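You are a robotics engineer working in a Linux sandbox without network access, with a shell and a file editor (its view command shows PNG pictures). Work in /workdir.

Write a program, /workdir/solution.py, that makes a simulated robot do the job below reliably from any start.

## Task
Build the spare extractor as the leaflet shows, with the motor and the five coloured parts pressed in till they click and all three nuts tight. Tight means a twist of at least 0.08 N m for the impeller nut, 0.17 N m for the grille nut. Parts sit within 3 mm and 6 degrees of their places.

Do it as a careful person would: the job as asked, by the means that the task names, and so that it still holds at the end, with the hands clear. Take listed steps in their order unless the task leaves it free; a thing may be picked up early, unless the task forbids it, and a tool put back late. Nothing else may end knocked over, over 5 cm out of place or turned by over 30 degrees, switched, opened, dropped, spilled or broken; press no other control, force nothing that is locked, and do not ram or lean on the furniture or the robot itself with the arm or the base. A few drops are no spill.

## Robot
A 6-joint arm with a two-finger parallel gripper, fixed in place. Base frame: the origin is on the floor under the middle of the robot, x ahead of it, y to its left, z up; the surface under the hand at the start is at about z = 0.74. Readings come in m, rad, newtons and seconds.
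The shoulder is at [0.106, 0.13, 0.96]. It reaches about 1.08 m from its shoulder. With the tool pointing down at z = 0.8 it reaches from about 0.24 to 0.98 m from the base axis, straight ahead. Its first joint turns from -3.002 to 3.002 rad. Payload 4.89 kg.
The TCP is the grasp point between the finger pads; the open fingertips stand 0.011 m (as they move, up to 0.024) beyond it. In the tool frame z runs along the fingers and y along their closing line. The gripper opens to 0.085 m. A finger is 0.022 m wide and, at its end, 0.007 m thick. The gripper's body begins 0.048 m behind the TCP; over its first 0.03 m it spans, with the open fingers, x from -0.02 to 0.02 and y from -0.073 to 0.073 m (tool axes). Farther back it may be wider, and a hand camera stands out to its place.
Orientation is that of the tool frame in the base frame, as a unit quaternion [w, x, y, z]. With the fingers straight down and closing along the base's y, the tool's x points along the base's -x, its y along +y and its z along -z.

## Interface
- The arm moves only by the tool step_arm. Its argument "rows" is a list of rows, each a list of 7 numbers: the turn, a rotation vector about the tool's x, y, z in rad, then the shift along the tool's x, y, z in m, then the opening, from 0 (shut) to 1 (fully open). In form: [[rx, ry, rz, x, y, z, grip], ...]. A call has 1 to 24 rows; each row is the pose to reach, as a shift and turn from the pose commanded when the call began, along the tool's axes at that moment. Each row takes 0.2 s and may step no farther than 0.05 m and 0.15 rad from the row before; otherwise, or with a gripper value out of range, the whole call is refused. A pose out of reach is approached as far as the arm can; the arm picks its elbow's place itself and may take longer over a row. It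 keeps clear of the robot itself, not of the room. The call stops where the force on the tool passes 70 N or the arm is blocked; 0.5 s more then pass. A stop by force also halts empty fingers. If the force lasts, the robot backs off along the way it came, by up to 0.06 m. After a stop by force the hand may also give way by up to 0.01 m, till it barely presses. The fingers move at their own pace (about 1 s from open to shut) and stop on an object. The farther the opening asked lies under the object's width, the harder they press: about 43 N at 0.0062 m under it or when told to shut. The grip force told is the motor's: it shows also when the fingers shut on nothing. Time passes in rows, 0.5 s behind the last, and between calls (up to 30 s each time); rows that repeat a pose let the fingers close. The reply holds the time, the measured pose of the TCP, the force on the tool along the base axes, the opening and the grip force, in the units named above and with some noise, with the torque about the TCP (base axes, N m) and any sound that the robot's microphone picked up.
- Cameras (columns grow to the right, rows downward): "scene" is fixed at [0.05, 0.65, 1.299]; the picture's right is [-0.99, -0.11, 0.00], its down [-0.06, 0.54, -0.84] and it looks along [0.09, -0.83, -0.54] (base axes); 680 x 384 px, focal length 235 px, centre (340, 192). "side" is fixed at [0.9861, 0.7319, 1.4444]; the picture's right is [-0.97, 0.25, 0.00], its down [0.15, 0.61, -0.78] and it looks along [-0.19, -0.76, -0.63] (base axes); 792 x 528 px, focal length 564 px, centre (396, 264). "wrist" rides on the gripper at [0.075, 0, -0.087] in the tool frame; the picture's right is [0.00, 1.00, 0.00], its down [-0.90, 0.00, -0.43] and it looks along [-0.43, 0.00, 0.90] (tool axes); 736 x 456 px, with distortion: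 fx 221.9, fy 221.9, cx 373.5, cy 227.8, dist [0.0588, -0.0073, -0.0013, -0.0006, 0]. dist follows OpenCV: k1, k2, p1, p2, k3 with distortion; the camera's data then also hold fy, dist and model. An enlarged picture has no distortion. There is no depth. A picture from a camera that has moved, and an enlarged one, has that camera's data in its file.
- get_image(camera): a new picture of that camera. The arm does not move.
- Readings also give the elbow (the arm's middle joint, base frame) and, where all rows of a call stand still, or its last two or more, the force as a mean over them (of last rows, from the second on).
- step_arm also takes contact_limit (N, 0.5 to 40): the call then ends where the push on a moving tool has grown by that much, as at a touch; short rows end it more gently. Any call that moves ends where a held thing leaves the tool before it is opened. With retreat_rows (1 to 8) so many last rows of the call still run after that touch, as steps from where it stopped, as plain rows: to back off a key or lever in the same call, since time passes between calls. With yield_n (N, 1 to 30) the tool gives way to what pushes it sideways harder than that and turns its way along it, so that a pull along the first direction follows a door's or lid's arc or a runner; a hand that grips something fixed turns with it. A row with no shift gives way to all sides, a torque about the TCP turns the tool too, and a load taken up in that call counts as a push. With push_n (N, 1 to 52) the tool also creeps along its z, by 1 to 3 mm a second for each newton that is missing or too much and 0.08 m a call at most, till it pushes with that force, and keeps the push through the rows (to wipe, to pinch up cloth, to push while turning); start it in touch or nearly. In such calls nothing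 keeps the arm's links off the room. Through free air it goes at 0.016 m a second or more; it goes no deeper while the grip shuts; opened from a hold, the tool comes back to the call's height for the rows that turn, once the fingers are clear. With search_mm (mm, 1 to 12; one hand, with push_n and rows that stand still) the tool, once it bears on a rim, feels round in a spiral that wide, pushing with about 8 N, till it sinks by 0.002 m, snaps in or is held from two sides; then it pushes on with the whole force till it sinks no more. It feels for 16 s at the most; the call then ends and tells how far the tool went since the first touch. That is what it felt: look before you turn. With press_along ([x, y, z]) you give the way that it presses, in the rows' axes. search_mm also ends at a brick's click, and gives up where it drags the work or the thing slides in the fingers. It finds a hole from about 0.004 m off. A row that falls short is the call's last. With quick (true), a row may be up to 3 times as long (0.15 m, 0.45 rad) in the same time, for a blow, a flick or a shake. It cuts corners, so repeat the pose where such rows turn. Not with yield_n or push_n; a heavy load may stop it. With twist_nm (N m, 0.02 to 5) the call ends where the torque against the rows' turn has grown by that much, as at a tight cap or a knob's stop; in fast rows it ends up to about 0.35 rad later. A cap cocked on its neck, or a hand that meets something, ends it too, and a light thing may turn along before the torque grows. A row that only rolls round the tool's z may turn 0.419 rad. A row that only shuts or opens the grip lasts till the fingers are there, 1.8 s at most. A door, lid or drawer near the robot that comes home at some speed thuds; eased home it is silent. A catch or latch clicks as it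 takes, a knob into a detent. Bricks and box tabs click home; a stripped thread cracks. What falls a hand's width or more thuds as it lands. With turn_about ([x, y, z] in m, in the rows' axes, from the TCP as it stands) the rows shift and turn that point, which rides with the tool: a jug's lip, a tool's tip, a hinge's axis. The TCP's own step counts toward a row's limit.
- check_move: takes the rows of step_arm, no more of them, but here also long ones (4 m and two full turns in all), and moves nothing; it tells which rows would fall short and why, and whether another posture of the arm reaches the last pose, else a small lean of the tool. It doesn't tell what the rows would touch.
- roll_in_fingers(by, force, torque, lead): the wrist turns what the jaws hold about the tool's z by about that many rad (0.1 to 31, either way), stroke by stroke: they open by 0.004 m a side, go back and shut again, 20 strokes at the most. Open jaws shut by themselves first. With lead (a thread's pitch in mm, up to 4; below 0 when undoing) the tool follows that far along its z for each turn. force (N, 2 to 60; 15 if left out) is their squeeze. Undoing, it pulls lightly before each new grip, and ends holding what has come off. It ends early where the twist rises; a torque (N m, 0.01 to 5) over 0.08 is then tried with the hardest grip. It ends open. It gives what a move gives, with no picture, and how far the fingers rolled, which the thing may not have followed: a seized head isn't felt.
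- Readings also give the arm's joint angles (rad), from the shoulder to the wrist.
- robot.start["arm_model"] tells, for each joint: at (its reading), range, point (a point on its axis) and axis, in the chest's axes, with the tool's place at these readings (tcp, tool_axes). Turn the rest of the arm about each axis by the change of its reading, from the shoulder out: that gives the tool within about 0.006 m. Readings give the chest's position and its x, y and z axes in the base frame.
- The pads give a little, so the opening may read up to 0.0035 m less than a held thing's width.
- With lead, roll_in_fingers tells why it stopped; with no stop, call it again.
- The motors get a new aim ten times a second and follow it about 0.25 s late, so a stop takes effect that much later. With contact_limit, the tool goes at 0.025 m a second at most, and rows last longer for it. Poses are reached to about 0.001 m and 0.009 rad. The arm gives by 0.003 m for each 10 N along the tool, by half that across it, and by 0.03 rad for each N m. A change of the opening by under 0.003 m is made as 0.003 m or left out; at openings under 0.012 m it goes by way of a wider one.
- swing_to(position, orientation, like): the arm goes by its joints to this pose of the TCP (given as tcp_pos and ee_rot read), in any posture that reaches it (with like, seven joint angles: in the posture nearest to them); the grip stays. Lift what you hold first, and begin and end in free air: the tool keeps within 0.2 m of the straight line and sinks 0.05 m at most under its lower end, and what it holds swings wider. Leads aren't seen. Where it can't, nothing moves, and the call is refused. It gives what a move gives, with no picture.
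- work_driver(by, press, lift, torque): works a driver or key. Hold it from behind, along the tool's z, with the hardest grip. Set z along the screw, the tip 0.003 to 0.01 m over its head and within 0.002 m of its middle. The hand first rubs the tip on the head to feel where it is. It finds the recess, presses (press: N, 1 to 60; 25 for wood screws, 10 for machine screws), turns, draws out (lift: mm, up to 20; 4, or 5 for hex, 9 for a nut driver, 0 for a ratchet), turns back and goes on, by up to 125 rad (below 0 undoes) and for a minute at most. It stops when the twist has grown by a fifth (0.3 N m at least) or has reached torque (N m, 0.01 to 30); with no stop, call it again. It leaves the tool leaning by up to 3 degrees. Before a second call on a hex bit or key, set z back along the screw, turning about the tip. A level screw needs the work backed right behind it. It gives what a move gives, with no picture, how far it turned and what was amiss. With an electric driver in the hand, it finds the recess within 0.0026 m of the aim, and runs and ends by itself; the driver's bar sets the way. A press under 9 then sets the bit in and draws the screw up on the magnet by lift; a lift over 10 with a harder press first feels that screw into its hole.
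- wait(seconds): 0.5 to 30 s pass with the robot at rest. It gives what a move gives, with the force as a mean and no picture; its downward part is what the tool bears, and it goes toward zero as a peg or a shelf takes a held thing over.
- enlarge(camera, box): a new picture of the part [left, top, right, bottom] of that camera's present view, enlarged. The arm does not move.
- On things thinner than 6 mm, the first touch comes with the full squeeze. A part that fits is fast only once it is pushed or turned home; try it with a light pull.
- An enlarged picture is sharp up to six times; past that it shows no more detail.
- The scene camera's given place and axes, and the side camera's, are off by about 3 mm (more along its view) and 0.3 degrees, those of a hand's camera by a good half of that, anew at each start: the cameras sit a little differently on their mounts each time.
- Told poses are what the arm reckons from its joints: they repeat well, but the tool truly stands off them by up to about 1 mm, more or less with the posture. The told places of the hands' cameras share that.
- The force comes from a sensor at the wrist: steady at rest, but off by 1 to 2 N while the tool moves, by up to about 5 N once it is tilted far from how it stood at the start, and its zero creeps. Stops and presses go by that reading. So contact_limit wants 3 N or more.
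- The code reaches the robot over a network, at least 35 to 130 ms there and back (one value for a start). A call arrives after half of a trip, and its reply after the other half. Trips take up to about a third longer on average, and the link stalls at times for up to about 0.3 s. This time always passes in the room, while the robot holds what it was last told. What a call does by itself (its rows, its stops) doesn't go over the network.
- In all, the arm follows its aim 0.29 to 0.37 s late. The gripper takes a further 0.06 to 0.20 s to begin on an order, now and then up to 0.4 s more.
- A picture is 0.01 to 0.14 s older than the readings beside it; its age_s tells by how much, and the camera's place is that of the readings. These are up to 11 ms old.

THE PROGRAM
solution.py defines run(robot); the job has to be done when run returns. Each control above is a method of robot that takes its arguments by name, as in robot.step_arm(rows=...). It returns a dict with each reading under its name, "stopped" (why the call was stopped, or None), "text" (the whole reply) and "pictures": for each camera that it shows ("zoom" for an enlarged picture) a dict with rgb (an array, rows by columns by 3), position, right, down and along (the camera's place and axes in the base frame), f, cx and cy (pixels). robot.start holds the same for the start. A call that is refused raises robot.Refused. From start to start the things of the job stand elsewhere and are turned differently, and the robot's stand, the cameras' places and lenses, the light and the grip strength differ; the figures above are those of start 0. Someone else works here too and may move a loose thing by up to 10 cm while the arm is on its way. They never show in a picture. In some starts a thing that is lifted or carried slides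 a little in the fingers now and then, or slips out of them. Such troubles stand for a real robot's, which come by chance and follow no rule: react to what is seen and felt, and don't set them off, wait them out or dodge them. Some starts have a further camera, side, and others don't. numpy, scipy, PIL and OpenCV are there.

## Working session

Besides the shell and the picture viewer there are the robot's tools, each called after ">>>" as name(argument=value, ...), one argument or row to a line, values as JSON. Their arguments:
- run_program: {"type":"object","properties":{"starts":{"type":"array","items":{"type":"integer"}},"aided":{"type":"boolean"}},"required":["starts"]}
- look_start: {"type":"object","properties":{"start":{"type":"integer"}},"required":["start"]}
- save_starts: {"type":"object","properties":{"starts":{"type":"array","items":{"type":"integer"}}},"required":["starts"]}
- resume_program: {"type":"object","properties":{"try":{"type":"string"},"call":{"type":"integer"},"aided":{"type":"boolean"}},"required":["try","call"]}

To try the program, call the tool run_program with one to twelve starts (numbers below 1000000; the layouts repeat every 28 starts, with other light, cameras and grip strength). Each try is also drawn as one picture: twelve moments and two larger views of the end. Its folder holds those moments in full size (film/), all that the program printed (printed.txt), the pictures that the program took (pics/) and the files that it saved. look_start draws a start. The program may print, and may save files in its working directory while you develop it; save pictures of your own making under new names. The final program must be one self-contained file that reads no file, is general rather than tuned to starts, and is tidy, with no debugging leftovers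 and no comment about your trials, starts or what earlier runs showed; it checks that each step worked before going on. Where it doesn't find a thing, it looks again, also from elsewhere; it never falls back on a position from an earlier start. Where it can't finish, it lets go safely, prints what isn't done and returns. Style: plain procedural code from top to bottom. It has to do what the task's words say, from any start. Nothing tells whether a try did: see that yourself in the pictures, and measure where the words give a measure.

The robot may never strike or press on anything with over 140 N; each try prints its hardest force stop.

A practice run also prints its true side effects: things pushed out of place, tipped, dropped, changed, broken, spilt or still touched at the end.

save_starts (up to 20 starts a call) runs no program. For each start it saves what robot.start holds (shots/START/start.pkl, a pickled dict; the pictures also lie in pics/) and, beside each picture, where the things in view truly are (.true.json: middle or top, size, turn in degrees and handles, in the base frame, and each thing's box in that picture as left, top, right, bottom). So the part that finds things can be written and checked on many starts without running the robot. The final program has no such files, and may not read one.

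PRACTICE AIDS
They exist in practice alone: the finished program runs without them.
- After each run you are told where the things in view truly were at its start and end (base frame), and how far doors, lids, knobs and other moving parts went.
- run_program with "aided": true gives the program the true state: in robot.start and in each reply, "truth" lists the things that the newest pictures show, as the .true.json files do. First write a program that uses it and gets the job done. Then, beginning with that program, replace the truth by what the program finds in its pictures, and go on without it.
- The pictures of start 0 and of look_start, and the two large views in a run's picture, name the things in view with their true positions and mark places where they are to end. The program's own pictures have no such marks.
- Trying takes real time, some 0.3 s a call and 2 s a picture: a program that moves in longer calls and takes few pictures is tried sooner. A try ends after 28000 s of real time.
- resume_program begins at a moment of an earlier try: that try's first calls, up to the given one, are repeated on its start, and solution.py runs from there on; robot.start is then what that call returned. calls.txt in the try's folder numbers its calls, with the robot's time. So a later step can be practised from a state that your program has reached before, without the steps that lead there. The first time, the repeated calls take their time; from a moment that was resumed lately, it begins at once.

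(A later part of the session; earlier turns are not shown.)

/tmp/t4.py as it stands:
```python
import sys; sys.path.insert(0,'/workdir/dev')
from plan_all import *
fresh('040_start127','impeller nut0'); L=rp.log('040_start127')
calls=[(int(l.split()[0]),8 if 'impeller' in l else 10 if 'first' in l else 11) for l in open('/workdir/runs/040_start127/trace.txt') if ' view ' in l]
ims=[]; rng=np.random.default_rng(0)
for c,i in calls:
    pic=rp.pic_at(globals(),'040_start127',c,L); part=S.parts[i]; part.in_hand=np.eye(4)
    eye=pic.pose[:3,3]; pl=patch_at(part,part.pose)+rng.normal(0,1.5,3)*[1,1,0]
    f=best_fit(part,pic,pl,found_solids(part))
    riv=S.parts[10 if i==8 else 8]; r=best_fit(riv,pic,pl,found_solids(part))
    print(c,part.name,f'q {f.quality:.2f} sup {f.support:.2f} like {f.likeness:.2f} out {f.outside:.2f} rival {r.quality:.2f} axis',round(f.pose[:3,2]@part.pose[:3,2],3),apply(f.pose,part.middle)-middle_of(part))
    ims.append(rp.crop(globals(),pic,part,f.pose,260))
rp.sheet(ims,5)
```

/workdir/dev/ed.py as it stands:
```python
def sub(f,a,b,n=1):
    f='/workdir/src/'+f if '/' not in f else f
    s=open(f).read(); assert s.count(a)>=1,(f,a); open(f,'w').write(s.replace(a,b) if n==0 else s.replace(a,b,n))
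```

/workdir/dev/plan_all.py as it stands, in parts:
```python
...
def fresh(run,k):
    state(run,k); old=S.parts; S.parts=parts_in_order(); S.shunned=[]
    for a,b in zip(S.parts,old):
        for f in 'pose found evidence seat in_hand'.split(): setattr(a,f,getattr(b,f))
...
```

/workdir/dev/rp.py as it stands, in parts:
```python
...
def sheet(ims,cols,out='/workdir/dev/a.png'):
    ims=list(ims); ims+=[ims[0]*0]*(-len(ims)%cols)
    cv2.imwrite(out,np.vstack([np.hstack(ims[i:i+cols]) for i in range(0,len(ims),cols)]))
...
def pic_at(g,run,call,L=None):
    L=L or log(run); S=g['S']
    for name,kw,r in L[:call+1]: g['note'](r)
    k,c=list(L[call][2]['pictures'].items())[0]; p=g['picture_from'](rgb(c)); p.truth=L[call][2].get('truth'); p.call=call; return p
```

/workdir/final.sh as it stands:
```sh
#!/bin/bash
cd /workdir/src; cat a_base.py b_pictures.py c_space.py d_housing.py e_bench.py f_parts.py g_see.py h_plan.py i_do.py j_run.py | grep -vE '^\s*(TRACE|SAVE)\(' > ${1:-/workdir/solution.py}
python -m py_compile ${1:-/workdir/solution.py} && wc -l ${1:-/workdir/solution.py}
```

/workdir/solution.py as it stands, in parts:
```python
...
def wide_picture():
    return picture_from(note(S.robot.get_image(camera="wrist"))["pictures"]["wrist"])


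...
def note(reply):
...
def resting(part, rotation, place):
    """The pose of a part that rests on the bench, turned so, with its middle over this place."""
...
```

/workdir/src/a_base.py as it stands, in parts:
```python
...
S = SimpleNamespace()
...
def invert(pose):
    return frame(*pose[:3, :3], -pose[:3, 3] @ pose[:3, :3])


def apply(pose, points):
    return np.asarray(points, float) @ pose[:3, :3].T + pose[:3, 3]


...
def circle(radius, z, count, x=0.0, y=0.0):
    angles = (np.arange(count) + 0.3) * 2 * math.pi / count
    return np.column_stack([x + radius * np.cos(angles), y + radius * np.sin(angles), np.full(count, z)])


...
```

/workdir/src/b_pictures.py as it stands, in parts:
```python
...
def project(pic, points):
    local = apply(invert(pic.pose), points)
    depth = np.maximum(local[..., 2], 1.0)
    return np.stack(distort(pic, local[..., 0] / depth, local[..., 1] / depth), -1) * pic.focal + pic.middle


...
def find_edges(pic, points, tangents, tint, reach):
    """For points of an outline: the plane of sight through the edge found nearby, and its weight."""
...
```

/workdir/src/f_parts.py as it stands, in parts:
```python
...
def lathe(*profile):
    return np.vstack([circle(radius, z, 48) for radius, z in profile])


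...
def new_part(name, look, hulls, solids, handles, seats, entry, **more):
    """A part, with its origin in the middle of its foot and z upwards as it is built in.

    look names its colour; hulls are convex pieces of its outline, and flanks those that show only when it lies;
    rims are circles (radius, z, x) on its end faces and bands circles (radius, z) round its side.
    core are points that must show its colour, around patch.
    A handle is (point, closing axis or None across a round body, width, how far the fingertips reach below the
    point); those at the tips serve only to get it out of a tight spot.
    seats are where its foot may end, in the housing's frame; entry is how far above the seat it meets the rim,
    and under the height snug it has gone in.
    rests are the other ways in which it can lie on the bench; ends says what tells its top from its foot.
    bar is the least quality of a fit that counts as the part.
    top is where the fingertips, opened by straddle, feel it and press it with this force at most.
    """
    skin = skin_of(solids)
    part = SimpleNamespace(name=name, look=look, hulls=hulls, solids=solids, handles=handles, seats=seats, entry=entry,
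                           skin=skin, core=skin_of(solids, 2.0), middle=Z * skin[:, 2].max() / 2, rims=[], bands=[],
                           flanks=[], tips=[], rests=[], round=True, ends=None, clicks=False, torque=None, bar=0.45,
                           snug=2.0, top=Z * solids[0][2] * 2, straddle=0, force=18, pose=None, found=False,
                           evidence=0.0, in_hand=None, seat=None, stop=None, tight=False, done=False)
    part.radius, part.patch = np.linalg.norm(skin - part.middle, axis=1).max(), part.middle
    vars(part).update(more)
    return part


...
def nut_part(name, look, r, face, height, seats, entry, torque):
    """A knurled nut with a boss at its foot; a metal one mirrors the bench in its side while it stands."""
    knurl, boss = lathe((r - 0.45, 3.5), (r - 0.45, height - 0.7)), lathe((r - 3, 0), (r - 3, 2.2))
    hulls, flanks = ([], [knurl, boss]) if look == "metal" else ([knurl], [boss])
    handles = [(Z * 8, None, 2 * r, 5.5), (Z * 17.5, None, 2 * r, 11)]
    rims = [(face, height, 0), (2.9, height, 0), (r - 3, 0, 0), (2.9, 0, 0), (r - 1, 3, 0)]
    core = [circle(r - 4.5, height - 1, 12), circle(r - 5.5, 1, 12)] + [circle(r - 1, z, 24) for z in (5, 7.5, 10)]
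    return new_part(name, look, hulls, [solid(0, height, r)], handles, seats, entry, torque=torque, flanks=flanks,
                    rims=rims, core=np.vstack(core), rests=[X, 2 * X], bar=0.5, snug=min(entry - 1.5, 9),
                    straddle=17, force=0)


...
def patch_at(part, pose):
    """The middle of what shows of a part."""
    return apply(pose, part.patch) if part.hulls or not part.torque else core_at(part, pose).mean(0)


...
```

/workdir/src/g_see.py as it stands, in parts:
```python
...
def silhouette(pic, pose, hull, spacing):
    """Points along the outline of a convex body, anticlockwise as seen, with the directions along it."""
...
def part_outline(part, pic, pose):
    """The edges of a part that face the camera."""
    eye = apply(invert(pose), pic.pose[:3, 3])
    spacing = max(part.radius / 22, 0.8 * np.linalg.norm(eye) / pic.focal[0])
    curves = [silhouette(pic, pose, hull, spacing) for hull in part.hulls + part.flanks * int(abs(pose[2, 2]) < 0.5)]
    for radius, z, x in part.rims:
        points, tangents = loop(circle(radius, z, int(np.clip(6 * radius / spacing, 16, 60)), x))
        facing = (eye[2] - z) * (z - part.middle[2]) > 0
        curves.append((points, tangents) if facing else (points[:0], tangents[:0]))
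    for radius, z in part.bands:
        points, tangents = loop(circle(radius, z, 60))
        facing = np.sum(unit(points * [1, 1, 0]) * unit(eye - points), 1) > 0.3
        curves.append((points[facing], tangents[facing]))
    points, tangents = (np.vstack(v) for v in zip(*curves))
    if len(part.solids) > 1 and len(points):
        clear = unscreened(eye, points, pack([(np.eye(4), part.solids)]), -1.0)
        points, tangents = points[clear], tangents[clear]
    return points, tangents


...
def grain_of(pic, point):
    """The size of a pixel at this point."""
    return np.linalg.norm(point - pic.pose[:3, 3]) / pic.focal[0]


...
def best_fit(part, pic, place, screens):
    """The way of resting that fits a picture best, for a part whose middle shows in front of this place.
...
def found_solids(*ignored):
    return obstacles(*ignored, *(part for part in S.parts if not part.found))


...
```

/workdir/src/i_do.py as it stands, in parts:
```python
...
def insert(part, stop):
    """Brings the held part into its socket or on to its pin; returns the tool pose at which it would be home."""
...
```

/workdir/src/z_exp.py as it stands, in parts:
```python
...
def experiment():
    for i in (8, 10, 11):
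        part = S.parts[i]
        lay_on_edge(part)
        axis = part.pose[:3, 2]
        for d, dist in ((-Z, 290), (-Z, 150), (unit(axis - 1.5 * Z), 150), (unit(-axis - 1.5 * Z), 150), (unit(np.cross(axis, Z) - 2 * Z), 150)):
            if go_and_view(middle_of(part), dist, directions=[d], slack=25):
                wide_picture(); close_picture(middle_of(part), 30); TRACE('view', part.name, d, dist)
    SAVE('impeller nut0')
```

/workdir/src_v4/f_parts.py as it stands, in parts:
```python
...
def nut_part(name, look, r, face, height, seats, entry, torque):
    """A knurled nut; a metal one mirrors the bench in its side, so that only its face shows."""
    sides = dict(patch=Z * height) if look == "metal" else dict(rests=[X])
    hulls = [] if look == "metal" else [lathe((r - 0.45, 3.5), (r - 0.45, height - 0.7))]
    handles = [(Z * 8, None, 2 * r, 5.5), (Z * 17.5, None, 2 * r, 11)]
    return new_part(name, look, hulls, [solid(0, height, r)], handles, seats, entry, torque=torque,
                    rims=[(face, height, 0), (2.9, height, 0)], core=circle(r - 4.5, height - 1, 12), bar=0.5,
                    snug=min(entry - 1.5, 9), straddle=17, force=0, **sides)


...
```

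```bash
cd /workdir; python /tmp/t4.py; cat dev/rp.py; sed -n 1,165p src/b_pictures.py
```

```text
27 impeller nut q 0.45 sup 0.45 like 1.00 out 0.00 rival 0.21 axis 1.0 [0.66 1.14 0.  ]
30 impeller nut q 0.51 sup 0.51 like 1.00 out 0.00 rival 0.19 axis 1.0 [ 0.61  0.82 -0.  ]
33 impeller nut q 0.67 sup 0.67 like 1.00 out 0.00 rival 0.23 axis 1.0 [ 0.66  0.89 -0.  ]
37 impeller nut q 0.62 sup 0.62 like 1.00 out 0.00 rival 0.34 axis 1.0 [0.47 1.24 0.  ]
40 impeller nut q 0.55 sup 0.55 like 1.00 out 0.00 rival 0.28 axis 1.0 [0.35 1.07 0.  ]
46 first grille nut q 0.90 sup 0.98 like 1.00 out 0.12 rival 0.03 axis 1.0 [-0.14  0.33  0.  ]
49 first grille nut q 0.99 sup 0.99 like 1.00 out 0.01 rival 0.04 axis 1.0 [-0.2   0.09  0.  ]
52 first grille nut q 0.99 sup 0.99 like 1.00 out 0.00 rival 0.03 axis 1.0 [-0.06  0.15  0.  ]
55 first grille nut q 0.98 sup 0.99 like 1.00 out 0.01 rival 0.04 axis 1.0 [-0.26  0.18  0.  ]
58 first grille nut q 0.99 sup 0.99 like 1.00 out 0.01 rival 0.03 axis 1.0 [-0.09 -0.08  0.  ]
85 second grille nut q 0.40 sup 0.46 like 1.00 out 0.19 rival 0.10 axis -1.0 [ 0.46 -1.83 -0.04]
88 second grille nut q 0.42 sup 0.48 like 1.00 out 0.19 rival 0.12 axis 1.0 [ 0.54  0.62 -0.04]
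91 second grille nut q 0.62 sup 0.62 like 1.00 out 0.00 rival 0.02 axis 1.0 [ 0.44  0.97 -0.04]
95 second grille nut q 0.52 sup 0.62 like 1.00 out 0.24 rival 0.21 axis 1.0 [ 0.15  0.85 -0.04]
100 second grille nut q 0.43 sup 0.51 like 1.00 out 0.22 rival 0.18 axis 0.999 [ 0.61  0.43 -0.04]
import pickle,cv2,glob,numpy as np,os,sys
SRC='a_base b_pictures c_space d_housing e_bench f_parts g_see h_plan i_do j_run'.split()
def load(g,skip=()):
    g.setdefault('TRACE',lambda *a:None)
    for f in SRC:
        p=f'/workdir/src/{f}.py'
        if os.path.exists(p) and f not in skip: exec(compile(open(p).read(),p,'exec'),g)
def log(run):
    L=pickle.load(open(f'/workdir/runs/{run}/log.pkl','rb'))
    F=sorted(glob.glob(f'/workdir/runs/{run}/pics/*.png'),key=lambda f:int(os.path.basename(f).split('_')[0]))
    by={}
    for f in F:
        n,k=os.path.basename(f)[:-4].split('_'); by.setdefault(k,[]).append(f)
    for name,kw,r in L:
        for k,c in (r.get('pictures') or {}).items(): c['file']=by[k].pop(0)
    return L
def rgb(c):
    return dict(c,rgb=cv2.imread(c['file'])[...,::-1].copy())
def pictures(g,run):
    """all hand pictures of a run, as the program's picture objects"""
    S=g['S']; L=log(run); out=[]
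    for i,(name,kw,r) in enumerate(L):
        g['note'](r)
        for k,c in (r.get('pictures') or {}).items():
            if k in('wrist','zoom'):
                p=g['picture_from'](rgb(c)); p.kind=k; p.call=i; p.truth=r.get('truth'); p.file=c['file']; out.append(p)
    return out
def init(g,run=None):
    S=g['S']; S.base=np.array([60,0,960.]); S.hands={}; S.lens=np.eye(4); S.bench=740.; S.clicked=False; S.held=None; S.room=None; S.parts=[]; S.shunned=[]; S.fixtures=[]; S.opening=85.; S.home=np.array([580.,-42,1115])
    if run: S.housing,S.lens=pickle.load(open(f'/workdir/runs/{run}/housing.pkl','rb')); S.bench=S.housing[2,3]-59.0
class Replay:
    replay=True
    class Refused(Exception): pass
    def __init__(s,run): s.L=log(run); s.i=0; s.start=s._r(s.L[0][2])
    def _r(s,r):
        r=dict(r)
        if r.get('pictures'): r['pictures']={k:rgb(c) for k,c in r['pictures'].items()}
        return r
    def __getattr__(s,name):
        def call(**kw):
            s.i+=1
            if s.i>=len(s.L) or s.L[s.i][0]!=name: raise SystemExit(f'replay diverges at {s.i}: {name}')
            return s._r(s.L[s.i][2])
        return call
def crop(g,pic,part,pose,size=240,text=''):
    pts,_=g['part_outline'](part,pic,pose); px=g['project'](pic,g['apply'](pose,pts)); c=g['project'](pic,g['apply'](pose,part.middle))
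    h=max(14,1.7*part.radius/g['grain_of'](pic,pose[:3,3])); k=size/(2*h)
    M=np.array([[k,0,size/2-k*c[0]],[0,k,size/2-k*c[1]]]); im=cv2.warpAffine(pic.rgb,M,(size,size))[...,::-1].clip(0,255).astype(np.uint8).copy()
    for p in px@M[:,:2].T+M[:,2]: cv2.circle(im,(int(round(p[0])),int(round(p[1]))),1,(255,0,255),-1)
    cv2.putText(im,text,(2,12),0,.42,(0,255,255),1); return im
def sheet(ims,cols,out='/workdir/dev/a.png'):
    ims=list(ims); ims+=[ims[0]*0]*(-len(ims)%cols)
    cv2.imwrite(out,np.vstack([np.hstack(ims[i:i+cols]) for i in range(0,len(ims),cols)]))
def state(g,run,name):
    n,b=pickle.load(open(f'/workdir/runs/{run}/states.pkl','rb'))[name]; init(g); vars(g['S']).update(pickle.loads(b)); S=g["S"]; S.hub = S.base + 600 * g["unit"]((S.housing[:3, 3] - S.base) * [1, 1, 0]); return n
def pic_at(g,run,call,L=None):
    L=L or log(run); S=g['S']
    for name,kw,r in L[:call+1]: g['note'](r)
    k,c=list(L[call][2]['pictures'].items())[0]; p=g['picture_from'](rgb(c)); p.truth=L[call][2].get('truth'); p.call=call; return p


# ---------------------------------------------------------------- pictures

def picture_from(data, on_hand=True):
    told = frame(data["right"], data["down"], data["along"], np.array(data["position"]) * 1000)
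    return SimpleNamespace(rgb=cv2.GaussianBlur(data["rgb"].astype(np.float32) + 4, (0, 0), 0.8),
                           told=told, pose=told @ S.lens if on_hand else told, tool=S.tool, width=S.width,
                           focal=np.array([data["f"], data.get("fy", data["f"])]),
                           middle=np.array([data["cx"], data["cy"]]) - 0.5, dist=data.get("dist"))


def distort(pic, x, y):
    if pic.dist is None:
        return x, y
    k1, k2, p1, p2, k3 = pic.dist
    r2 = np.minimum(x * x + y * y, 5.0)
    k = 1 + r2 * (k1 + r2 * (k2 + r2 * k3))
    return x * k + 2 * p1 * x * y + p2 * (r2 + 2 * x * x), y * k + p1 * (r2 + 2 * y * y) + 2 * p2 * x * y


def project(pic, points):
    local = apply(invert(pic.pose), points)
    depth = np.maximum(local[..., 2], 1.0)
    return np.stack(distort(pic, local[..., 0] / depth, local[..., 1] / depth), -1) * pic.focal + pic.middle


def rays(pic, pixels):
    """Directions, in the camera's axes, of these pixels."""
    seen = (pixels - pic.middle) / pic.focal
    true = seen.copy()
    for _ in range(0 if pic.dist is None else 6):
        true += seen - np.stack(distort(pic, true[..., 0], true[..., 1]), -1)
    return np.concatenate([true, np.ones_like(true[..., :1])], -1)


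def in_picture(pic, pixels, margin=1):
    return np.all((pixels >= margin) & (pixels <= np.array(pic.rgb.shape[1::-1]) - 1 - margin), -1)


def sample(image, pixels):
    return cv2.remap(image, pixels.astype(np.float32), None, cv2.INTER_LINEAR, borderMode=cv2.BORDER_REPLICATE)


def chroma(rgb):
    return np.log(rgb[..., ::2] / rgb[..., 1:2])


def lightness(rgb):
    return np.log(rgb.mean(-1))


def plan_view(pic, origin, half, step):
    """The picture laid flat on the plane of origin: the plane's points, their pixels and their colours."""
    line = np.arange(-half, half + 0.1, step)
    x, y = np.meshgrid(line, line)
    points = apply(origin, np.stack([x, y, 0 * x], -1))
    pixels = project(pic, points)
    return points, pixels, sample(pic.rgb, pixels)


def wide_picture():
    return picture_from(note(S.robot.get_image(camera="wrist"))["pictures"]["wrist"])


def close_picture(target, radius):
    """An enlarged picture of the hand camera that shows this much around a point."""
    S.camera.pose = S.tool @ S.mount @ S.lens
    pixel = project(S.camera, target)
    size = np.array(S.camera.rgb.shape[1::-1], float)
    depth = apply(invert(S.camera.pose), target)[2]
    half = size / 2 * np.clip(radius / depth * S.camera.focal[0] / (size[1] / 2), 1 / 6, 0.9)
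    pixel = np.clip(pixel, half, size - half)
    box = [int(v) for v in (*(pixel - half), *(pixel + half))]
    return picture_from(note(S.robot.enlarge(camera="wrist", box=box))["pictures"]["zoom"])


# ---------------------------------------------------------------- fitting outlines to pictures

def contrast(profile, tint):
    """How much each step outwards along these colour profiles looks like the thing's edge."""
    light = np.gradient(lightness(profile), axis=1)
    colour = np.gradient(chroma(profile), axis=1)
    if tint == "dark":
        return light
    if tint is None:
        return np.hypot(light, 2.5 * (colour[..., 0] - colour[..., 1]))
    return -colour @ unit(np.array(tint))


def find_edges(pic, points, tangents, tint, reach):
    """For points of an outline: the plane of sight through the edge found nearby, and its weight."""
    pixels = project(pic, points)
    along = unit(project(pic, points + 0.1 * tangents) - pixels)
    across = along[:, ::-1] * [-1, 1]
    pixel_size = np.median(apply(invert(pic.pose), points)[:, 2]) / pic.focal[0]
    span = max(2.5, reach / pixel_size)
    stride = max(0.5, span / 40)
    steps = np.arange(-span - 2, span + 2.1, stride)
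    lines = pixels[:, None] + steps[:, None] * across[:, None]
    profile = sum(sample(pic.rgb, lines + side * along[:, None]) for side in (-1.5, 0, 1.5)) / 3
    strength = contrast(profile, tint) / stride
    best = np.argmax(np.minimum(strength, 0.2 + 0.1 * strength) * np.exp(-0.5 * (steps / span) ** 2), axis=1)
    offset, strength = steps[best], strength[np.arange(len(best)), best]
    slope = np.gradient(profile, axis=1)
    change = np.sum(slope ** 2, -1) + 1e-3
    if isinstance(tint, tuple):
        change -= 0.97 * (slope @ unit(np.exp(np.insert(S.bench_chroma + tint, 1, 0)))) ** 2
    for _ in range(3):
        window = change * np.exp(-0.5 * ((steps - offset[:, None]) / (1.0 + stride)) ** 2)
        offset = window @ steps / window.sum(1)
    found = pixels + offset[:, None] * across
    planes = unit(np.cross(rays(pic, found), rays(pic, found + along)))
    return planes, np.clip((strength - 0.015) / 0.035, 0, 1), pixel_size


def fit_outline(pics, outline, tint, pose, spread, reaches, screens, axes=None, calibrate=False):
    """Moves a pose till its outline lies on the pictures' edges.

    spread is the prior of the shifts (mm) and turns (rad) along axes; screens are solids that hide edges.
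    With calibrate the hand camera's mount is corrected too. Returns the pose and how well it fits.
    """
    prior = 1 / (np.r_[spread, [2.0] * 3, [0.004] * 3] * np.r_[[1] * 6, [calibrate] * 6] + 1e-7) ** 2
    moved = np.r_[np.zeros(6), S.lens[:3, 3], rotation_of(S.lens)] * calibrate
    axes = np.eye(3) if axes is None else axes
    fit = SimpleNamespace(pose=pose, support=0.0, share=0.0, misfit=np.inf)
    for reach in reaches:
        matches, total = [], 0
        for pic in pics:
            points, tangents = outline(pic, pose)
            if not len(points):
                continue
            placed = apply(pose, points)
            seen = in_picture(pic, project(pic, placed), 6) & in_sight(pic, placed, screens)
            total += len(points)
            if seen.sum() >= 5:
                edges = find_edges(pic, placed[seen], tangents[seen] @ pose[:3, :3].T, tint, reach)
                matches.append((pic, points[seen], *edges))
        if not matches:
            return fit
        for _ in range(4):
            rows, errors, weights, scales = [], [], [], []
            centre = apply(pose, np.vstack([match[1] for match in matches]).mean(0))
            for pic, points, planes, weight, pixel_size in matches:
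                placed = apply(pose, points)
                local, normals = apply(invert(pic.pose), placed), planes @ pic.pose[:3, :3].T
                rows.append(np.hstack([normals @ axes, np.cross(placed - centre, normals) @ axes,
                                       -planes, -np.cross(local, planes)]))
                errors.append(np.sum(planes * local, 1))
                weights.append(weight)
                scales.append(np.full(len(points), max(0.2, 0.6 * pixel_size)))
            rows, errors, weights, scales = (np.concatenate(v) for v in (rows, errors, weights, scales))
            trust = weights / (1 + (errors / np.maximum(scales, reach / 4)) ** 2) / (2 * scales) ** 2
            step = -np.linalg.solve(rows.T @ (rows * trust[:, None]) + np.diag(prior),
                                    rows.T @ (trust * errors) + prior * moved)
            moved += step
            pose = shift(axes @ step[:3]) @ turn_about(centre, axes @ step[3:6]) @ pose
            if calibrate:
                S.lens = S.lens @ shift(step[6:9]) @ turn(step[9:])
                for pic in pics:
                    pic.pose = pic.told @ S.lens
        misses = np.where(weights > 0.3, np.minimum(abs(errors), 1), 1)
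        fit = SimpleNamespace(pose=pose, share=len(errors) / total, misfit=np.sum(np.log1p((misses / 0.12) ** 2)),
                              support=np.mean(weights * np.exp(-0.5 * (errors / (1.5 * scales)) ** 2)))
    return fit
```

```bash
cd /workdir; cat > /tmp/t5.py <<'E'
import sys; sys.path.insert(0,'/workdir/dev')
from plan_all import *
fresh('040_start127','impeller nut0'); L=rp.log('040_start127')
calls=[(int(l.split()[0]),8 if 'impeller' in l else 10 if 'first' in l else 11) for l in open('/workdir/runs/040_start127/trace.txt') if ' view ' in l]
ims=[]; rng=np.random.default_rng(0)
for c,i in calls:
    if c not in (27,30,33,88,91,100): continue
    pic=rp.pic_at(globals(),'040_start127',c,L); part=S.parts[i]; part.in_hand=np.eye(4)
    pl=patch_at(part,part.pose)
    f=best_fit(part,pic,pl,found_solids(part))
    pts,tan=part_outline(part,pic,f.pose); P=apply(f.pose,pts)
    planes,w,ps=find_edges(pic,P,tan@f.pose[:3,:3].T,None,1)
    e=np.sum(planes*apply(invert(pic.pose),P),1); sc=max(.2,.6*ps); s=w*np.exp(-.5*(e/(1.5*sc))**2)
    size=480; px=project(pic,P); cc=project(pic,apply(f.pose,part.middle)); h=1.3*part.radius/grain_of(pic,f.pose[:3,3]); k=size/(2*h)
    M=np.array([[k,0,size/2-k*cc[0]],[0,k,size/2-k*cc[1]]]); im=cv2.warpAffine(pic.rgb,M,(size,size))[...,::-1]
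    im=(255*(im/255).clip(0,1)**.6).astype(np.uint8).copy()
    for p,ss,ww in zip(px@M[:,:2].T+M[:,2],s,w): cv2.circle(im,(int(round(p[0])),int(round(p[1]))),2,(0,255,0) if ss>.6 else (255,0,0) if ww<.5 else (0,0,255),-1)
    ims.append(im)
rp.sheet(ims,3)
E
python /tmp/t5.py
```

```text
(no output)
```

View /workdir/dev/a.png

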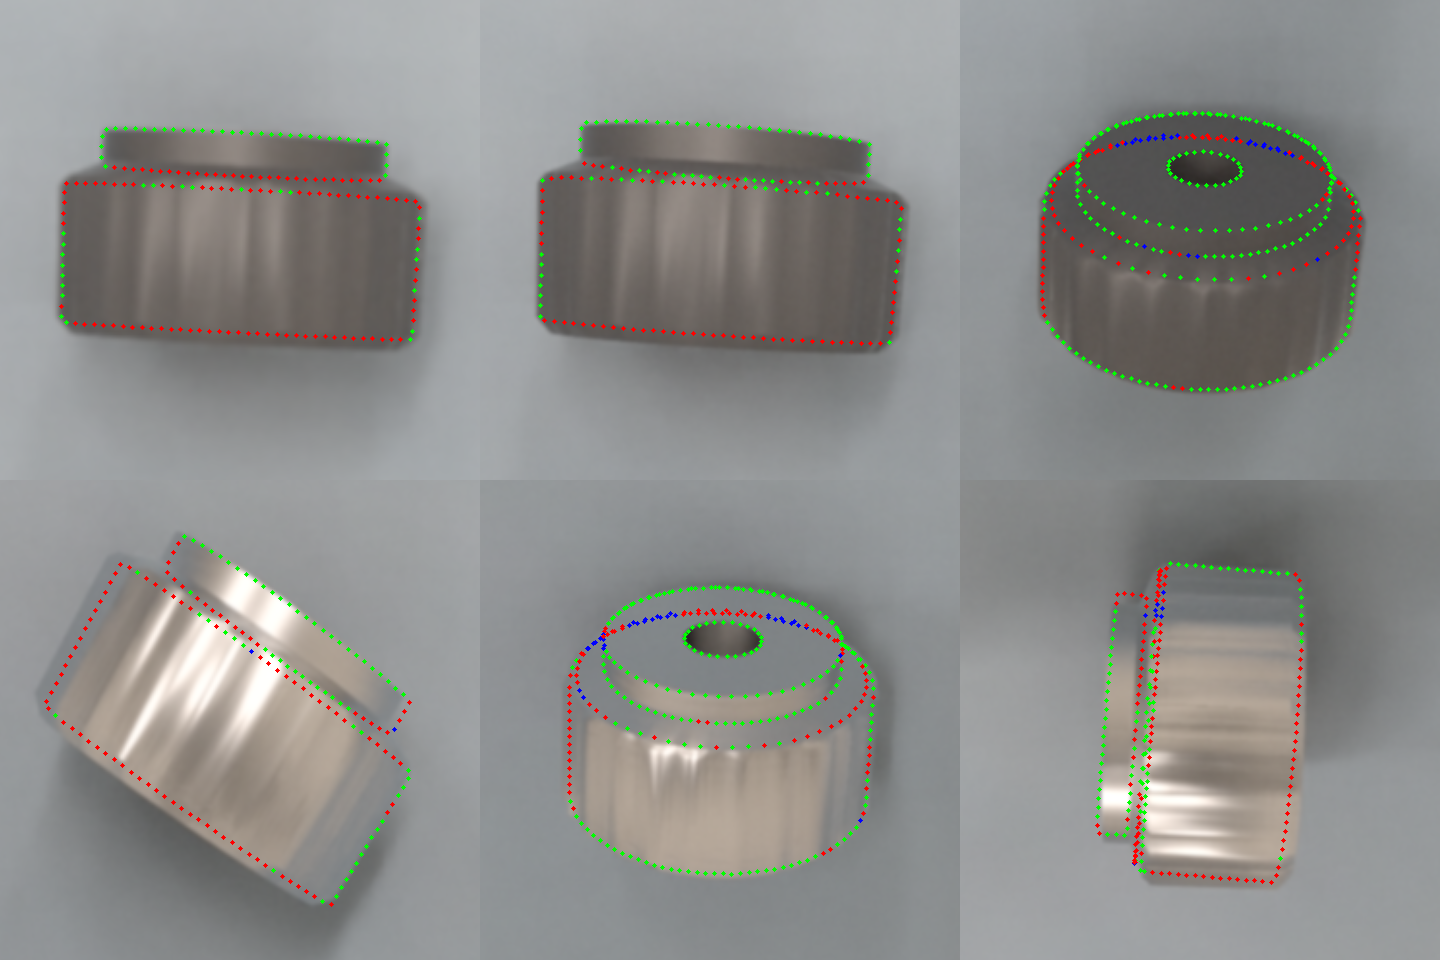

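```bash
cd /workdir; cat > /tmp/e.py <<'E'
import sys; sys.path.insert(0,'/workdir/dev')
from ed import sub
sub('f_parts.py','''    knurl, boss = lathe((r - 0.45, 3.5), (r - 0.45, height - 0.7)), lathe((r - 3, 0), (r - 3, 2.2))
    hulls, flanks = ([], [knurl, boss]) if look == "metal" else ([knurl], [boss])
''','''    hulls = [] if look == "metal" else [lathe((r - 0.45, 3.5), (r - 0.45, height - 0.7))]
    flanks = [lathe((r - 3, 0), (r - 0.2, 3.8), (r - 0.2, height - 0.9), (r - 1, height))]
''')
sub('f_parts.py',''', (2.9, 0, 0), (r - 1, 3, 0)]''',''', (2.9, 0, 0)]''')
sub('f_parts.py','''hulls are convex pieces of its outline, and flanks those that show only when it lies;''','''hulls are convex pieces of its outline, and flanks take their place when it lies;''')
sub('g_see.py','''    curves = [silhouette(pic, pose, hull, spacing) for hull in part.hulls + part.flanks * int(abs(pose[2, 2]) < 0.5)]
''','''    hulls = part.flanks if part.flanks and abs(pose[2, 2]) < 0.5 else part.hulls
    curves = [silhouette(pic, pose, hull, spacing) for hull in hulls]
''')
E
cat dev/ed.py; python /tmp/e.py; python /tmp/t4.py; python /tmp/t5.py; python dev/drops.py 30 | tail -50
```

```text
def sub(f,a,b,n=1):
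    f='/workdir/src/'+f if '/' not in f else f
    s=open(f).read(); assert s.count(a)>=1,(f,a); open(f,'w').write(s.replace(a,b) if n==0 else s.replace(a,b,n))
27 impeller nut q 0.91 sup 0.91 like 1.00 out 0.00 rival 0.21 axis 1.0 [0.69 1.11 0.  ]
30 impeller nut q 0.91 sup 0.91 like 1.00 out 0.00 rival 0.19 axis 1.0 [0.62 0.75 0.  ]
33 impeller nut q 0.96 sup 0.96 like 1.00 out 0.00 rival 0.23 axis 1.0 [ 0.64  0.91 -0.  ]
37 impeller nut q 0.91 sup 0.91 like 1.00 out 0.00 rival 0.34 axis 1.0 [0.49 1.25 0.  ]
40 impeller nut q 0.87 sup 0.87 like 1.00 out 0.00 rival 0.28 axis 1.0 [0.32 1.03 0.  ]
46 first grille nut q 0.90 sup 0.98 like 1.00 out 0.12 rival 0.04 axis 1.0 [-0.14  0.33  0.  ]
49 first grille nut q 0.99 sup 0.99 like 1.00 out 0.01 rival 0.06 axis 1.0 [-0.2   0.09  0.  ]
52 first grille nut q 0.99 sup 0.99 like 1.00 out 0.00 rival 0.05 axis 1.0 [-0.06  0.15  0.  ]
55 first grille nut q 0.98 sup 0.99 like 1.00 out 0.01 rival 0.05 axis 1.0 [-0.26  0.18  0.  ]
58 first grille nut q 0.99 sup 0.99 like 1.00 out 0.01 rival 0.06 axis 1.0 [-0.09 -0.08  0.  ]
85 second grille nut q 0.67 sup 0.78 like 1.00 out 0.20 rival 0.10 axis 1.0 [ 0.41  0.77 -0.04]
88 second grille nut q 0.61 sup 0.71 like 1.00 out 0.19 rival 0.13 axis 1.0 [ 0.3   0.66 -0.04]
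91 second grille nut q 0.89 sup 0.89 like 1.00 out 0.00 rival 0.01 axis 1.0 [ 0.34  1.01 -0.04]
95 second grille nut q 0.75 sup 0.90 like 1.00 out 0.24 rival 0.21 axis 1.0 [ 0.11  0.9  -0.04]
100 second grille nut q 0.73 sup 0.86 like 1.00 out 0.22 rival 0.23 axis 1.0 [ 0.38  0.68 -0.04]
```

View /workdir/dev/a.png

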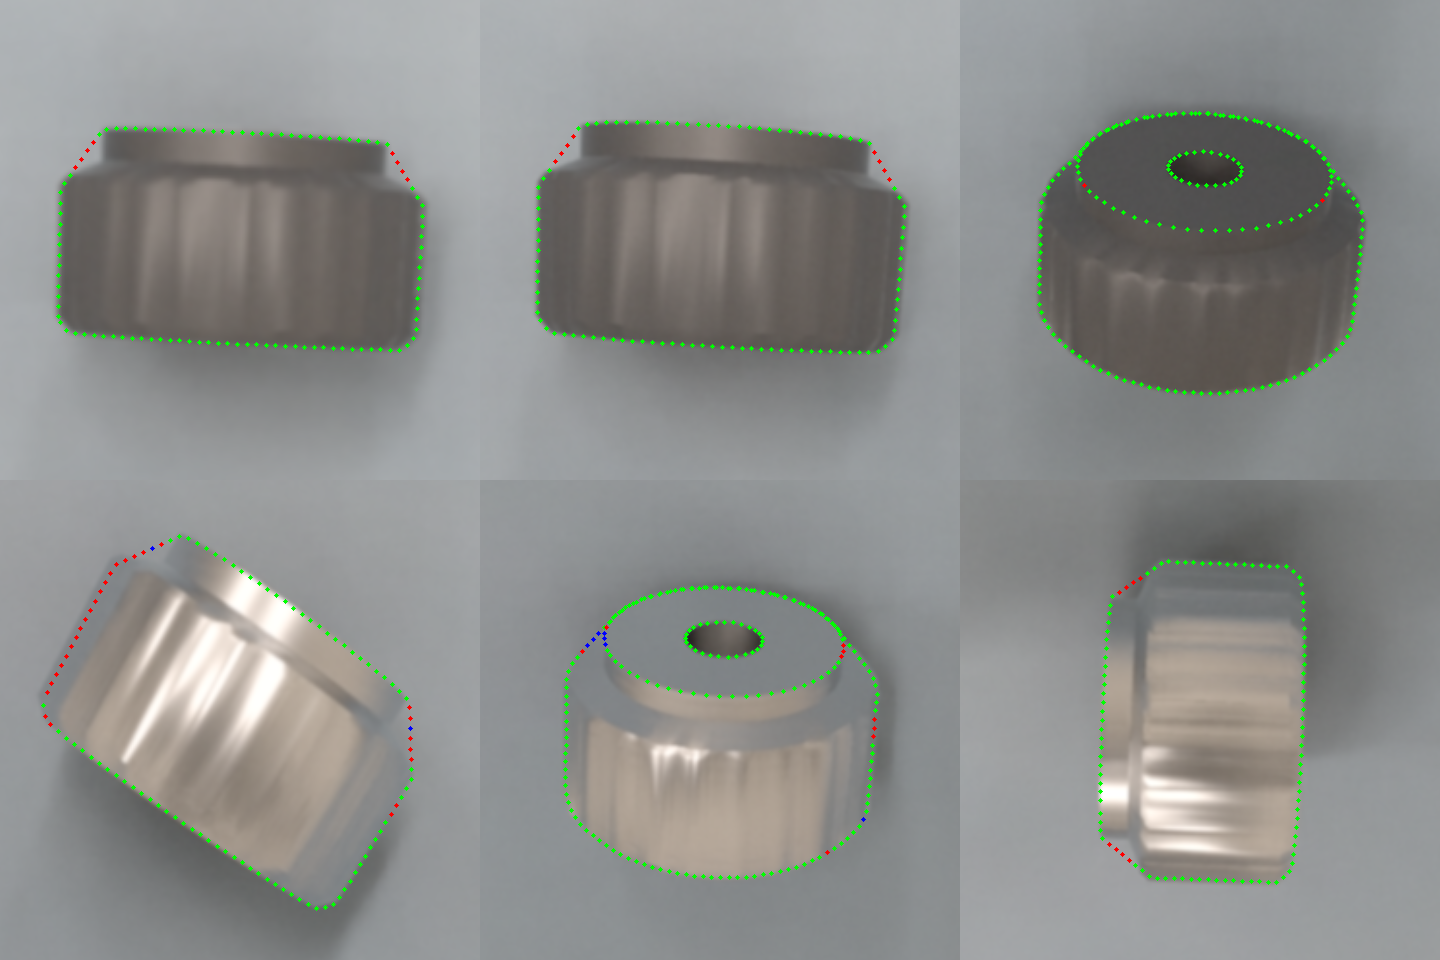

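```bash
cd /workdir; cat dev/mkresume.py; cat src/z_exp.py; cat dev/drops.py; python dev/mkresume.py 040_start127 'impeller nut0' 4; tail -c 1500 solution.py
```

```text
"""usage: mkresume.py RUN STATE -> builds solution.py that resumes from that saved state; prints call"""
import sys,pickle,base64,zlib,os
st=pickle.load(open(f'/workdir/runs/{sys.argv[1]}/states.pkl','rb'))
if len(sys.argv)<3: print({k:v[0] for k,v in st.items()}); sys.exit()
n,b=st[sys.argv[2]]
open('/workdir/src/y_resume.py','w').write(f'''

import pickle, base64, zlib
def run(robot):
    old = pickle.loads(zlib.decompress(base64.b64decode({base64.b64encode(zlib.compress(b))!r})))
    vars(S).update(old); S.hub = S.base + 600 * unit((S.housing[:3, 3] - S.base) * [1, 1, 0]); S.shunned = []; S.robot, S.hands, S.parts = robot, {{}}, parts_in_order()
    for a, b in zip(S.parts, old["parts"]):
        a.pose, a.found, a.evidence, a.seat, a.in_hand, a.stop, a.tight = b.pose, b.found, b.evidence, b.seat, b.in_hand, getattr(b, "stop", None), getattr(b, "tight", False)
    note(robot.start); S.camera = wide_picture()
    first = [p.name for p in S.parts].index({sys.argv[2].rstrip("0123456789")!r})
    try:
        for part in S.parts[first:first+{int(sys.argv[3]) if len(sys.argv)>3 else 12}]: install(part)
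        print("done")
    except Trouble as t: print(t)
    stand_clear()
''')
os.system('cd /workdir; ./build.sh a_base.py b_pictures.py c_space.py d_housing.py e_bench.py f_parts.py g_see.py h_plan.py i_do.py j_run.py y_resume.py '+os.environ.get('X','')+' debug.py')
print('call',n)


def lay_on_edge(part):
    inspect(part)
    spots = free_spots(part, part.pose[:3, 3])
    lying = resting(part, turn(X * math.pi / 2), spots[0]); S.patience = 400
    a, b = plan_move(part, lying, 7, 5); in_hand, width = invert(a.tool) @ a.pose, a.width
    for tool in [part.pose @ turn(Z * k * DEG) @ invert(in_hand) for k in range(0, 360, 20)]:
        S.patience = 400
        start = station(part, part.pose, tool, width, 7, 5)
        goal = start and next(bench_stations(part, tool, invert(tool) @ part.pose, width, spots, 0), None)
        if goal:
            pick(part, start); set_down(part, goal)
            print(part.name, 'laid', part.pose[:3, 2], middle_of(part))
            return
    print('no way', part.name)


def experiment():
    for i in (8, 10, 11):
        part = S.parts[i]
        lay_on_edge(part)
        axis = part.pose[:3, 2]
        for d, dist in ((-Z, 290), (-Z, 150), (unit(axis - 1.5 * Z), 150), (unit(-axis - 1.5 * Z), 150), (unit(np.cross(axis, Z) - 2 * Z), 150)):
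            if go_and_view(middle_of(part), dist, directions=[d], slack=25):
                wide_picture(); close_picture(middle_of(part), 30); TRACE('view', part.name, d, dist)
    SAVE('impeller nut0')
"""all drops in the recorded runs"""
import sys,glob,pickle,os,numpy as np
np.set_printoptions(precision=0,suppress=True,linewidth=200)
TN={'terminal block':'terminal block','humidity sensor':'humidity sensor','timer':'timer module','pilot lamp':'pilot lamp','capacitor':'motor capacitor','motor':'fan motor','inlet ring':'inlet ring','impeller nut':'impeller nut','impeller':'fan impeller','first grille nut':'grille nut','second grille nut':'grille nut','grille':'fan grille'}
for d in sorted(glob.glob('/workdir/runs/*')):
    if len(sys.argv)>1 and os.path.basename(d)<sys.argv[1]: continue
    if not os.path.exists(d+'/trace.txt') or not os.path.exists(d+'/log.pkl'): continue
    T=open(d+'/trace.txt').read().split('\n'); L=pickle.load(open(d+'/log.pkl','rb')); part=None; g=0; ng=0
    for l in T:
        w=l.split(' ')
        if len(w)>2 and w[1]=='grip':
            part=max((k for k in TN if ' '.join(w[2:]).startswith(k)),key=len,default=None); g=int(w[0]); ng+=1
        if len(w)>2 and w[1]=='STOPPED' and 'left the tool' in l and part:
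            c=int(w[0]); r=L[c][2]; p=np.array(r['tcp_pos'])*1000; p0=np.array(L[g][2]['tcp_pos'])*1000
            rows=np.array(L[c][1]['rows']); k=int(l.split('row ')[1].split(':')[0])-1
            v=np.linalg.norm(rows[k,3:6]-(rows[k-1,3:6] if k else 0))*5000
            end=None
            for n,kw,rr in L[c:]:
                t=[t for t in rr.get('truth',[]) if t['name']==TN[part]] if rr.get('pictures') else []
                if t: end=min(t,key=lambda t:np.linalg.norm(np.array(t['centre'])*1000-p)); break
            print(os.path.basename(d),c,part,'dt',round(r['time_s']-L[g][2]['time_s']),'h',round(p[2]-740),'from pick',round(np.linalg.norm((p-p0)[:2])),'v',round(v),'->',end and (np.array(end['centre'])*1000-[p[0],p[1],740],end['tilt']))
1982 /workdir/solution.py
call 100
k, c in r['pictures'].items()}
        return r
    def __getattr__(self, name):
        def call(**kw):
            r = getattr(self._r, name)(**kw); self.log.append((name, kw, self._strip(r))); self.last = r
            if r.get('pictures') and 'truth' in r: self.truth = r['truth']
            if r.get('stopped') and 'as was asked' not in r['stopped']: TRACE('STOPPED', r['stopped'])
            if 'heard' in r.get('text', ''): TRACE('HEARD', r['text'].partition('heard')[2].split('\n')[0])
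            return r
        return call
_run = run
_install, _look = install, look_round
def _loud(f):
    def g(*a):
        try: return f(*a)
        except Exception as e:
            if not isinstance(e, Trouble): print(traceback.format_exc()[-700:])
            raise
    return g
install, look_round = _loud(install), _loud(look_round)
def run(robot):
    rec = _Rec(robot); t = _time.process_time()
    try:
        _run(rec)
    except Exception:
        print(traceback.format_exc()[-500:])
    print('calls', len(rec.log), 'pictures', sum(bool(l[2].get('pictures')) for l in rec.log), 'robot time', max(l[2].get('time_s',0) for l in rec.log), 'cpu', round(_time.process_time() - t))
    if type(robot).__name__ != 'Replay':
        pickle.dump(rec.log, open('log.pkl', 'wb')); pickle.dump(_states, open('states.pkl', 'wb')); open('trace.txt', 'w').write('\n'.join(_lines) + '\n')
        pickle.dump([(n, k, m, cv2.imencode('.jpg', im)[1]) for n, k, m, im in _crops], open('crops.pkl', 'wb'))
```

```bash
cd /workdir; python - <<'E'
s=open('solution.py').read()
a='    note(robot.start); S.camera = wide_picture()\n'
assert a in s
s=s.replace(a,a+'''    for p in S.parts:
        if p.torque and p.in_hand is not None: p.pose, p.found = resting(p, np.eye(4), p.pose[:3, 3] + [40, 30, 0]), False
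''')
open('solution.py','w').write(s)
E
```

```text
(no output)
```

>>> resume_program(
  try="040_start127",
  call=709,
  aided=true,
)

```text
start 127: the program ran to its end; ended at 2099 s after 213 calls; force stops 0; side effects: none; picture: runs/041_start127/film.png
truly, at the start (base frame, m): inlet ring middle [0.718, -0.446, 0.754], turned 118.0 degrees; fan impeller middle [0.87, -0.175, 0.752], turned 89.0 degrees; fan grille middle [0.717, 0.249, 0.766], turned -106.0 degrees; timer module middle [0.856, -0.048, 0.751], turned 175.0 degrees; humidity sensor middle [0.711, -0.165, 0.749], turned -58.0 degrees; terminal block middle [0.596, -0.387, 0.748], turned -111.0 degrees; motor capacitor middle [0.604, 0.083, 0.75], turned -37.0 degrees; pilot lamp middle [0.524, 0.159, 0.747], turned 120.0 degrees; fan motor middle [0.716, -0.267, 0.76], turned -24.0 degrees; impeller nut middle [0.516, 0.081, 0.746], turned 86.0 degrees; grille nut middle [0.553, -0.157, 0.747], turned 99.0 degrees; grille nut middle [0.604, 0.004, 0.747], turned 134.0 degrees
truly, at the end (base frame, m): inlet ring middle [0.73, 0.0, 0.813], turned 155.0 degrees; fan impeller middle [0.73, 0.002, 0.819], turned 96.0 degrees; fan grille middle [0.73, 0.001, 0.825], turned -90.0 degrees; timer module middle [0.66, 0.066, 0.813], turned 90.0 degrees; humidity sensor middle [0.66, -0.068, 0.813], turned -90.0 degrees; terminal block middle [0.802, 0.064, 0.813], turned 90.0 degrees; pilot lamp middle [0.655, 0.0, 0.813], turned 126.0 degrees; fan motor middle [0.73, 0.0, 0.8], turned 94.0 degrees; impeller nut middle [0.73, 0.0, 0.838], turned 122.0 degrees; grille nut middle [0.73, -0.076, 0.839], turned -32.0 degrees; grille nut middle [0.73, 0.076, 0.839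], turned 135.0 degrees; extractor fan leaflet middle [1.063, -0.035, 0.873], turned -94.0 degrees
done
calls 214 pictures 39 robot time 2099.3 cpu 16
```

```bash
cd /workdir; cut -c1-190 runs/041_start127/trace.txt | grep -vE 'HEARD|roll ' | head -80
```

```text
4 identify impeller nut q 0.64 sup 0.64 like 1.00 out 0.00 seen 1.00 up 0.00 grain 0.19 err [ 0.07 -0.23  0.04] 0.50
7 identify impeller nut q 0.89 sup 0.89 like 1.00 out 0.00 seen 1.00 up 0.00 grain 0.14 err [ 0.4  -0.21  0.04] 0.50
7 move impeller nut 0.00 -0.71 26 40 None [ 0.  0. 32.] [ 0.  0. 24.]
9 hover impeller nut q 0.86 sup 0.86 like 1.00 out 0.00 seen 1.00 up -0.00 grain 0.12 err [-0.29  0.35 -0.03] [ 0.68 -0.56  0.  ]
13 grip impeller nut 25.60 26 [-0.3  0.6 -1.3]
16 inhand impeller nut q 0.72 sup 0.72 like 1.00 out 0.00 seen 1.00 up 1.00 grain 0.10 err [ 1.36 -1.19  0.4 ] [1.35 0.09 0.03] 265 249 396 firm
20 setdown impeller nut 0.34
25 identify impeller nut q 0.80 sup 0.80 like 1.00 out 0.00 seen 1.00 up 1.00 grain 0.14 err [-0.32 -1.22 -0.52] 0.50
25 move impeller nut 0.00 -1.00 26 40 (0, 0, 32) [ 0.  0. 32.] [ 0.  0. 24.]
30 hover impeller nut q 0.81 sup 0.81 like 1.00 out 0.00 seen 1.00 up 1.00 grain 0.12 err [-0.44 -1.13 -0.44] [ 0.12 -0.1  -0.  ]
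36 grip impeller nut 25.60 26 [-0.1 -0.4 -0.3]
39 inhand impeller nut q 0.84 sup 0.84 like 1.00 out 0.00 seen 1.00 up 1.00 grain 0.10 err [-0.03 -0.31 -0.46] [ 0.95 -0.04 -0.03] 182 177 161 firm
42 seat impeller nut sup 0.76 share 0.41 [ 0.22  0.16 -0.02]
43 inhand impeller nut q 0.51 sup 0.87 like 0.58 out 0.00 seen 1.00 up 1.00 grain 0.10 err [ 0.09 -0.51 -0.75] [ 0.33  0.26 -0.  ] 166 164 158 firm
47 touch impeller nut 8.85
48 STOPPED stopped in row 6: it sank and bears again, or is held from two sides; the commanded pose is now the measured one
48 push 8 [ 0.7  -0.42 63.68] [ 0.8 -0.4  0.5]
50 feel impeller nut 5.55 [-0.18 -0.21] [-0.18 -0.04 -0.28] [ 0.2 -0.9 -0.2]
50 insert impeller nut 0 0 5.55 [-0.18 -0.21] [ 0.2 -0.9 -0.2]
58 STOPPED the twist at the wrist rose to the torque asked for
60 STOPPED the twist at the wrist rose to the torque asked for
65 top impeller nut 0.46 False
66 pressed impeller nut 0.46 False
69 identify grille q 0.90 sup 0.90 like 1.00 out 0.00 seen 0.89 up 1.00 grain 1.03 err [-0.35 -0.63 -0.52] 0.45
69 move grille 0.00 -1.00 48 62 (0, 0, 0) [ 0.  0. 32.] [ 0.  0. 24.]
74 hover grille q 0.69 sup 0.90 like 0.77 out 0.00 seen 0.87 up 1.00 grain 0.74 err [ 0.18 -0.46 -0.53] [-0.53 -0.17  0.  ]
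80 grip grille 48.10 48 [-0.6 -0.9 -0.2]
83 inhand grille q 0.48 sup 0.90 like 0.54 out 0.00 seen 0.71 up 1.00 grain 0.63 err [-0.55 -0.56 -0.03] [-0.53  0.04 -0.42] 49 35 32 firm
86 inhand grille q 0.49 sup 0.87 like 0.56 out 0.00 seen 0.70 up 1.00 grain 0.63 err [-0.29  0.05 -0.26] [ 0.35 -0.44 -0.22] 58 40 40 firm
88 touch grille 0.04
88 insert grille 0 0 0.04 [ 0.15 -0.12] [-0.6 -0.2 -0.3]
94 top grille 0.00 False
95 pressed grille 0.00 False
99 identify first grille nut q 0.98 sup 0.99 like 1.00 out 0.01 seen 1.00 up 1.00 grain 0.14 err [-0.01 -0.09 -0.02] 0.50
99 move first grille nut 0.00 -1.00 24 38 (-76.0, 0, 33) [ 0.  0. 60.] [ 0.  0. 24.]
105 hover first grille nut q 0.87 sup 0.95 like 1.00 out 0.13 seen 1.00 up 1.00 grain 0.14 err [-0.19 -0.32 -0.11] [0.18 0.22 0.  ]
110 grip first grille nut 23.20 24 [-0.1  0.  -0.4]
113 inhand first grille nut q 0.94 sup 0.94 like 1.00 out 0.00 seen 1.00 up 1.00 grain 0.10 err [-0.67 -0.55 -0.23] [ 0.13  0.12 -0.01] 24 26 23 firm
116 inhand first grille nut q 0.93 sup 0.93 like 1.00 out 0.00 seen 1.00 up 1.00 grain 0.10 err [-0.14 -0.51  0.16] [ 0.31 -0.14 -0.01] 28 30 22 firm
118 touch first grille nut 5.32
118 insert first grille nut 0 0 5.32 [ 0.08 -0.18] [-0.3 -0.6 -0.3]
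125 STOPPED the twist at the wrist rose to the torque asked for
128 STOPPED the twist at the wrist rose to the torque asked for
136 top first grille nut -0.06 False
137 pressed first grille nut -0.06 False
140 identify second grille nut q 0.41 sup 0.45 like 1.00 out 0.11 seen 1.00 up 0.00 grain 0.19 err [-0.67  0.84  0.03] 0.50
143 identify second grille nut q 0.19 sup 0.27 like 1.00 out 0.42 seen 1.00 up -1.00 grain 0.33 err [ 137.7  -614.82   91.98] 0.50
146 identify second grille nut q 0.85 sup 0.85 like 1.00 out 0.00 seen 1.00 up -0.00 grain 0.26 err [-0.88 -0.68  0.03] 0.50
149 identify second grille nut q 0.63 sup 0.72 like 1.00 out 0.18 seen 1.00 up 0.00 grain 0.14 err [-0.9   0.19  0.03] 0.50
149 move second grille nut 0.00 -0.71 24 38 None [ 0.  0. 32.] [ 0.  0. 24.]
154 hover second grille nut q 0.71 sup 0.87 like 1.00 out 0.26 seen 1.00 up 0.00 grain 0.12 err [-0.67  0.91 -0.05] [-0.24 -0.72  0.  ]
159 grip second grille nut 23.20 24 [-0.9  0.8 -1.2]
162 inhand second grille nut q 0.98 sup 0.98 like 1.00 out 0.00 seen 1.00 up 1.00 grain 0.10 err [-1.27 -0.26  0.71] [-0.25  0.37  0.  ] 12 175 176 firm
168 setdown second grille nut -0.44
173 identify second grille nut q 0.93 sup 0.98 like 1.00 out 0.07 seen 1.00 up 1.00 grain 0.14 err [-0.21 -0.28 -0.02] 0.50
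173 move second grille nut 0.00 -1.00 24 38 (76.0, 0, 33) [ 0.  0. 32.] [ 0.  0. 24.]
178 hover second grille nut q 0.99 sup 0.99 like 1.00 out 0.00 seen 1.00 up 1.00 grain 0.12 err [-0.17 -0.56 -0.1 ] [-0.04  0.28  0.  ]
183 grip second grille nut 23.60 24 [-0.4 -0.2 -0.1]
186 inhand second grille nut q 0.85 sup 0.95 like 1.00 out 0.15 seen 1.00 up 1.00 grain 0.10 err [-0.46 -1.14  0.24] [-0.61  0.34 -0.05] 17 13 9 firm
189 inhand second grille nut q 0.76 sup 0.93 like 1.00 out 0.27 seen 1.00 up 1.00 grain 0.10 err [-1.23 -0.92 -0.16] [ 0.24 -0.15  0.  ] 18 22 17 firm
193 touch second grille nut 5.24
193 insert second grille nut 0 0 5.24 [-0.09 -0.06] [-0.2 -0.8 -0.7]
204 STOPPED the twist at the wrist rose to the torque asked for
206 STOPPED the twist at the wrist rose to the torque asked for
211 top second grille nut 0.04 False
212 pressed second grille nut 0.04 False
```

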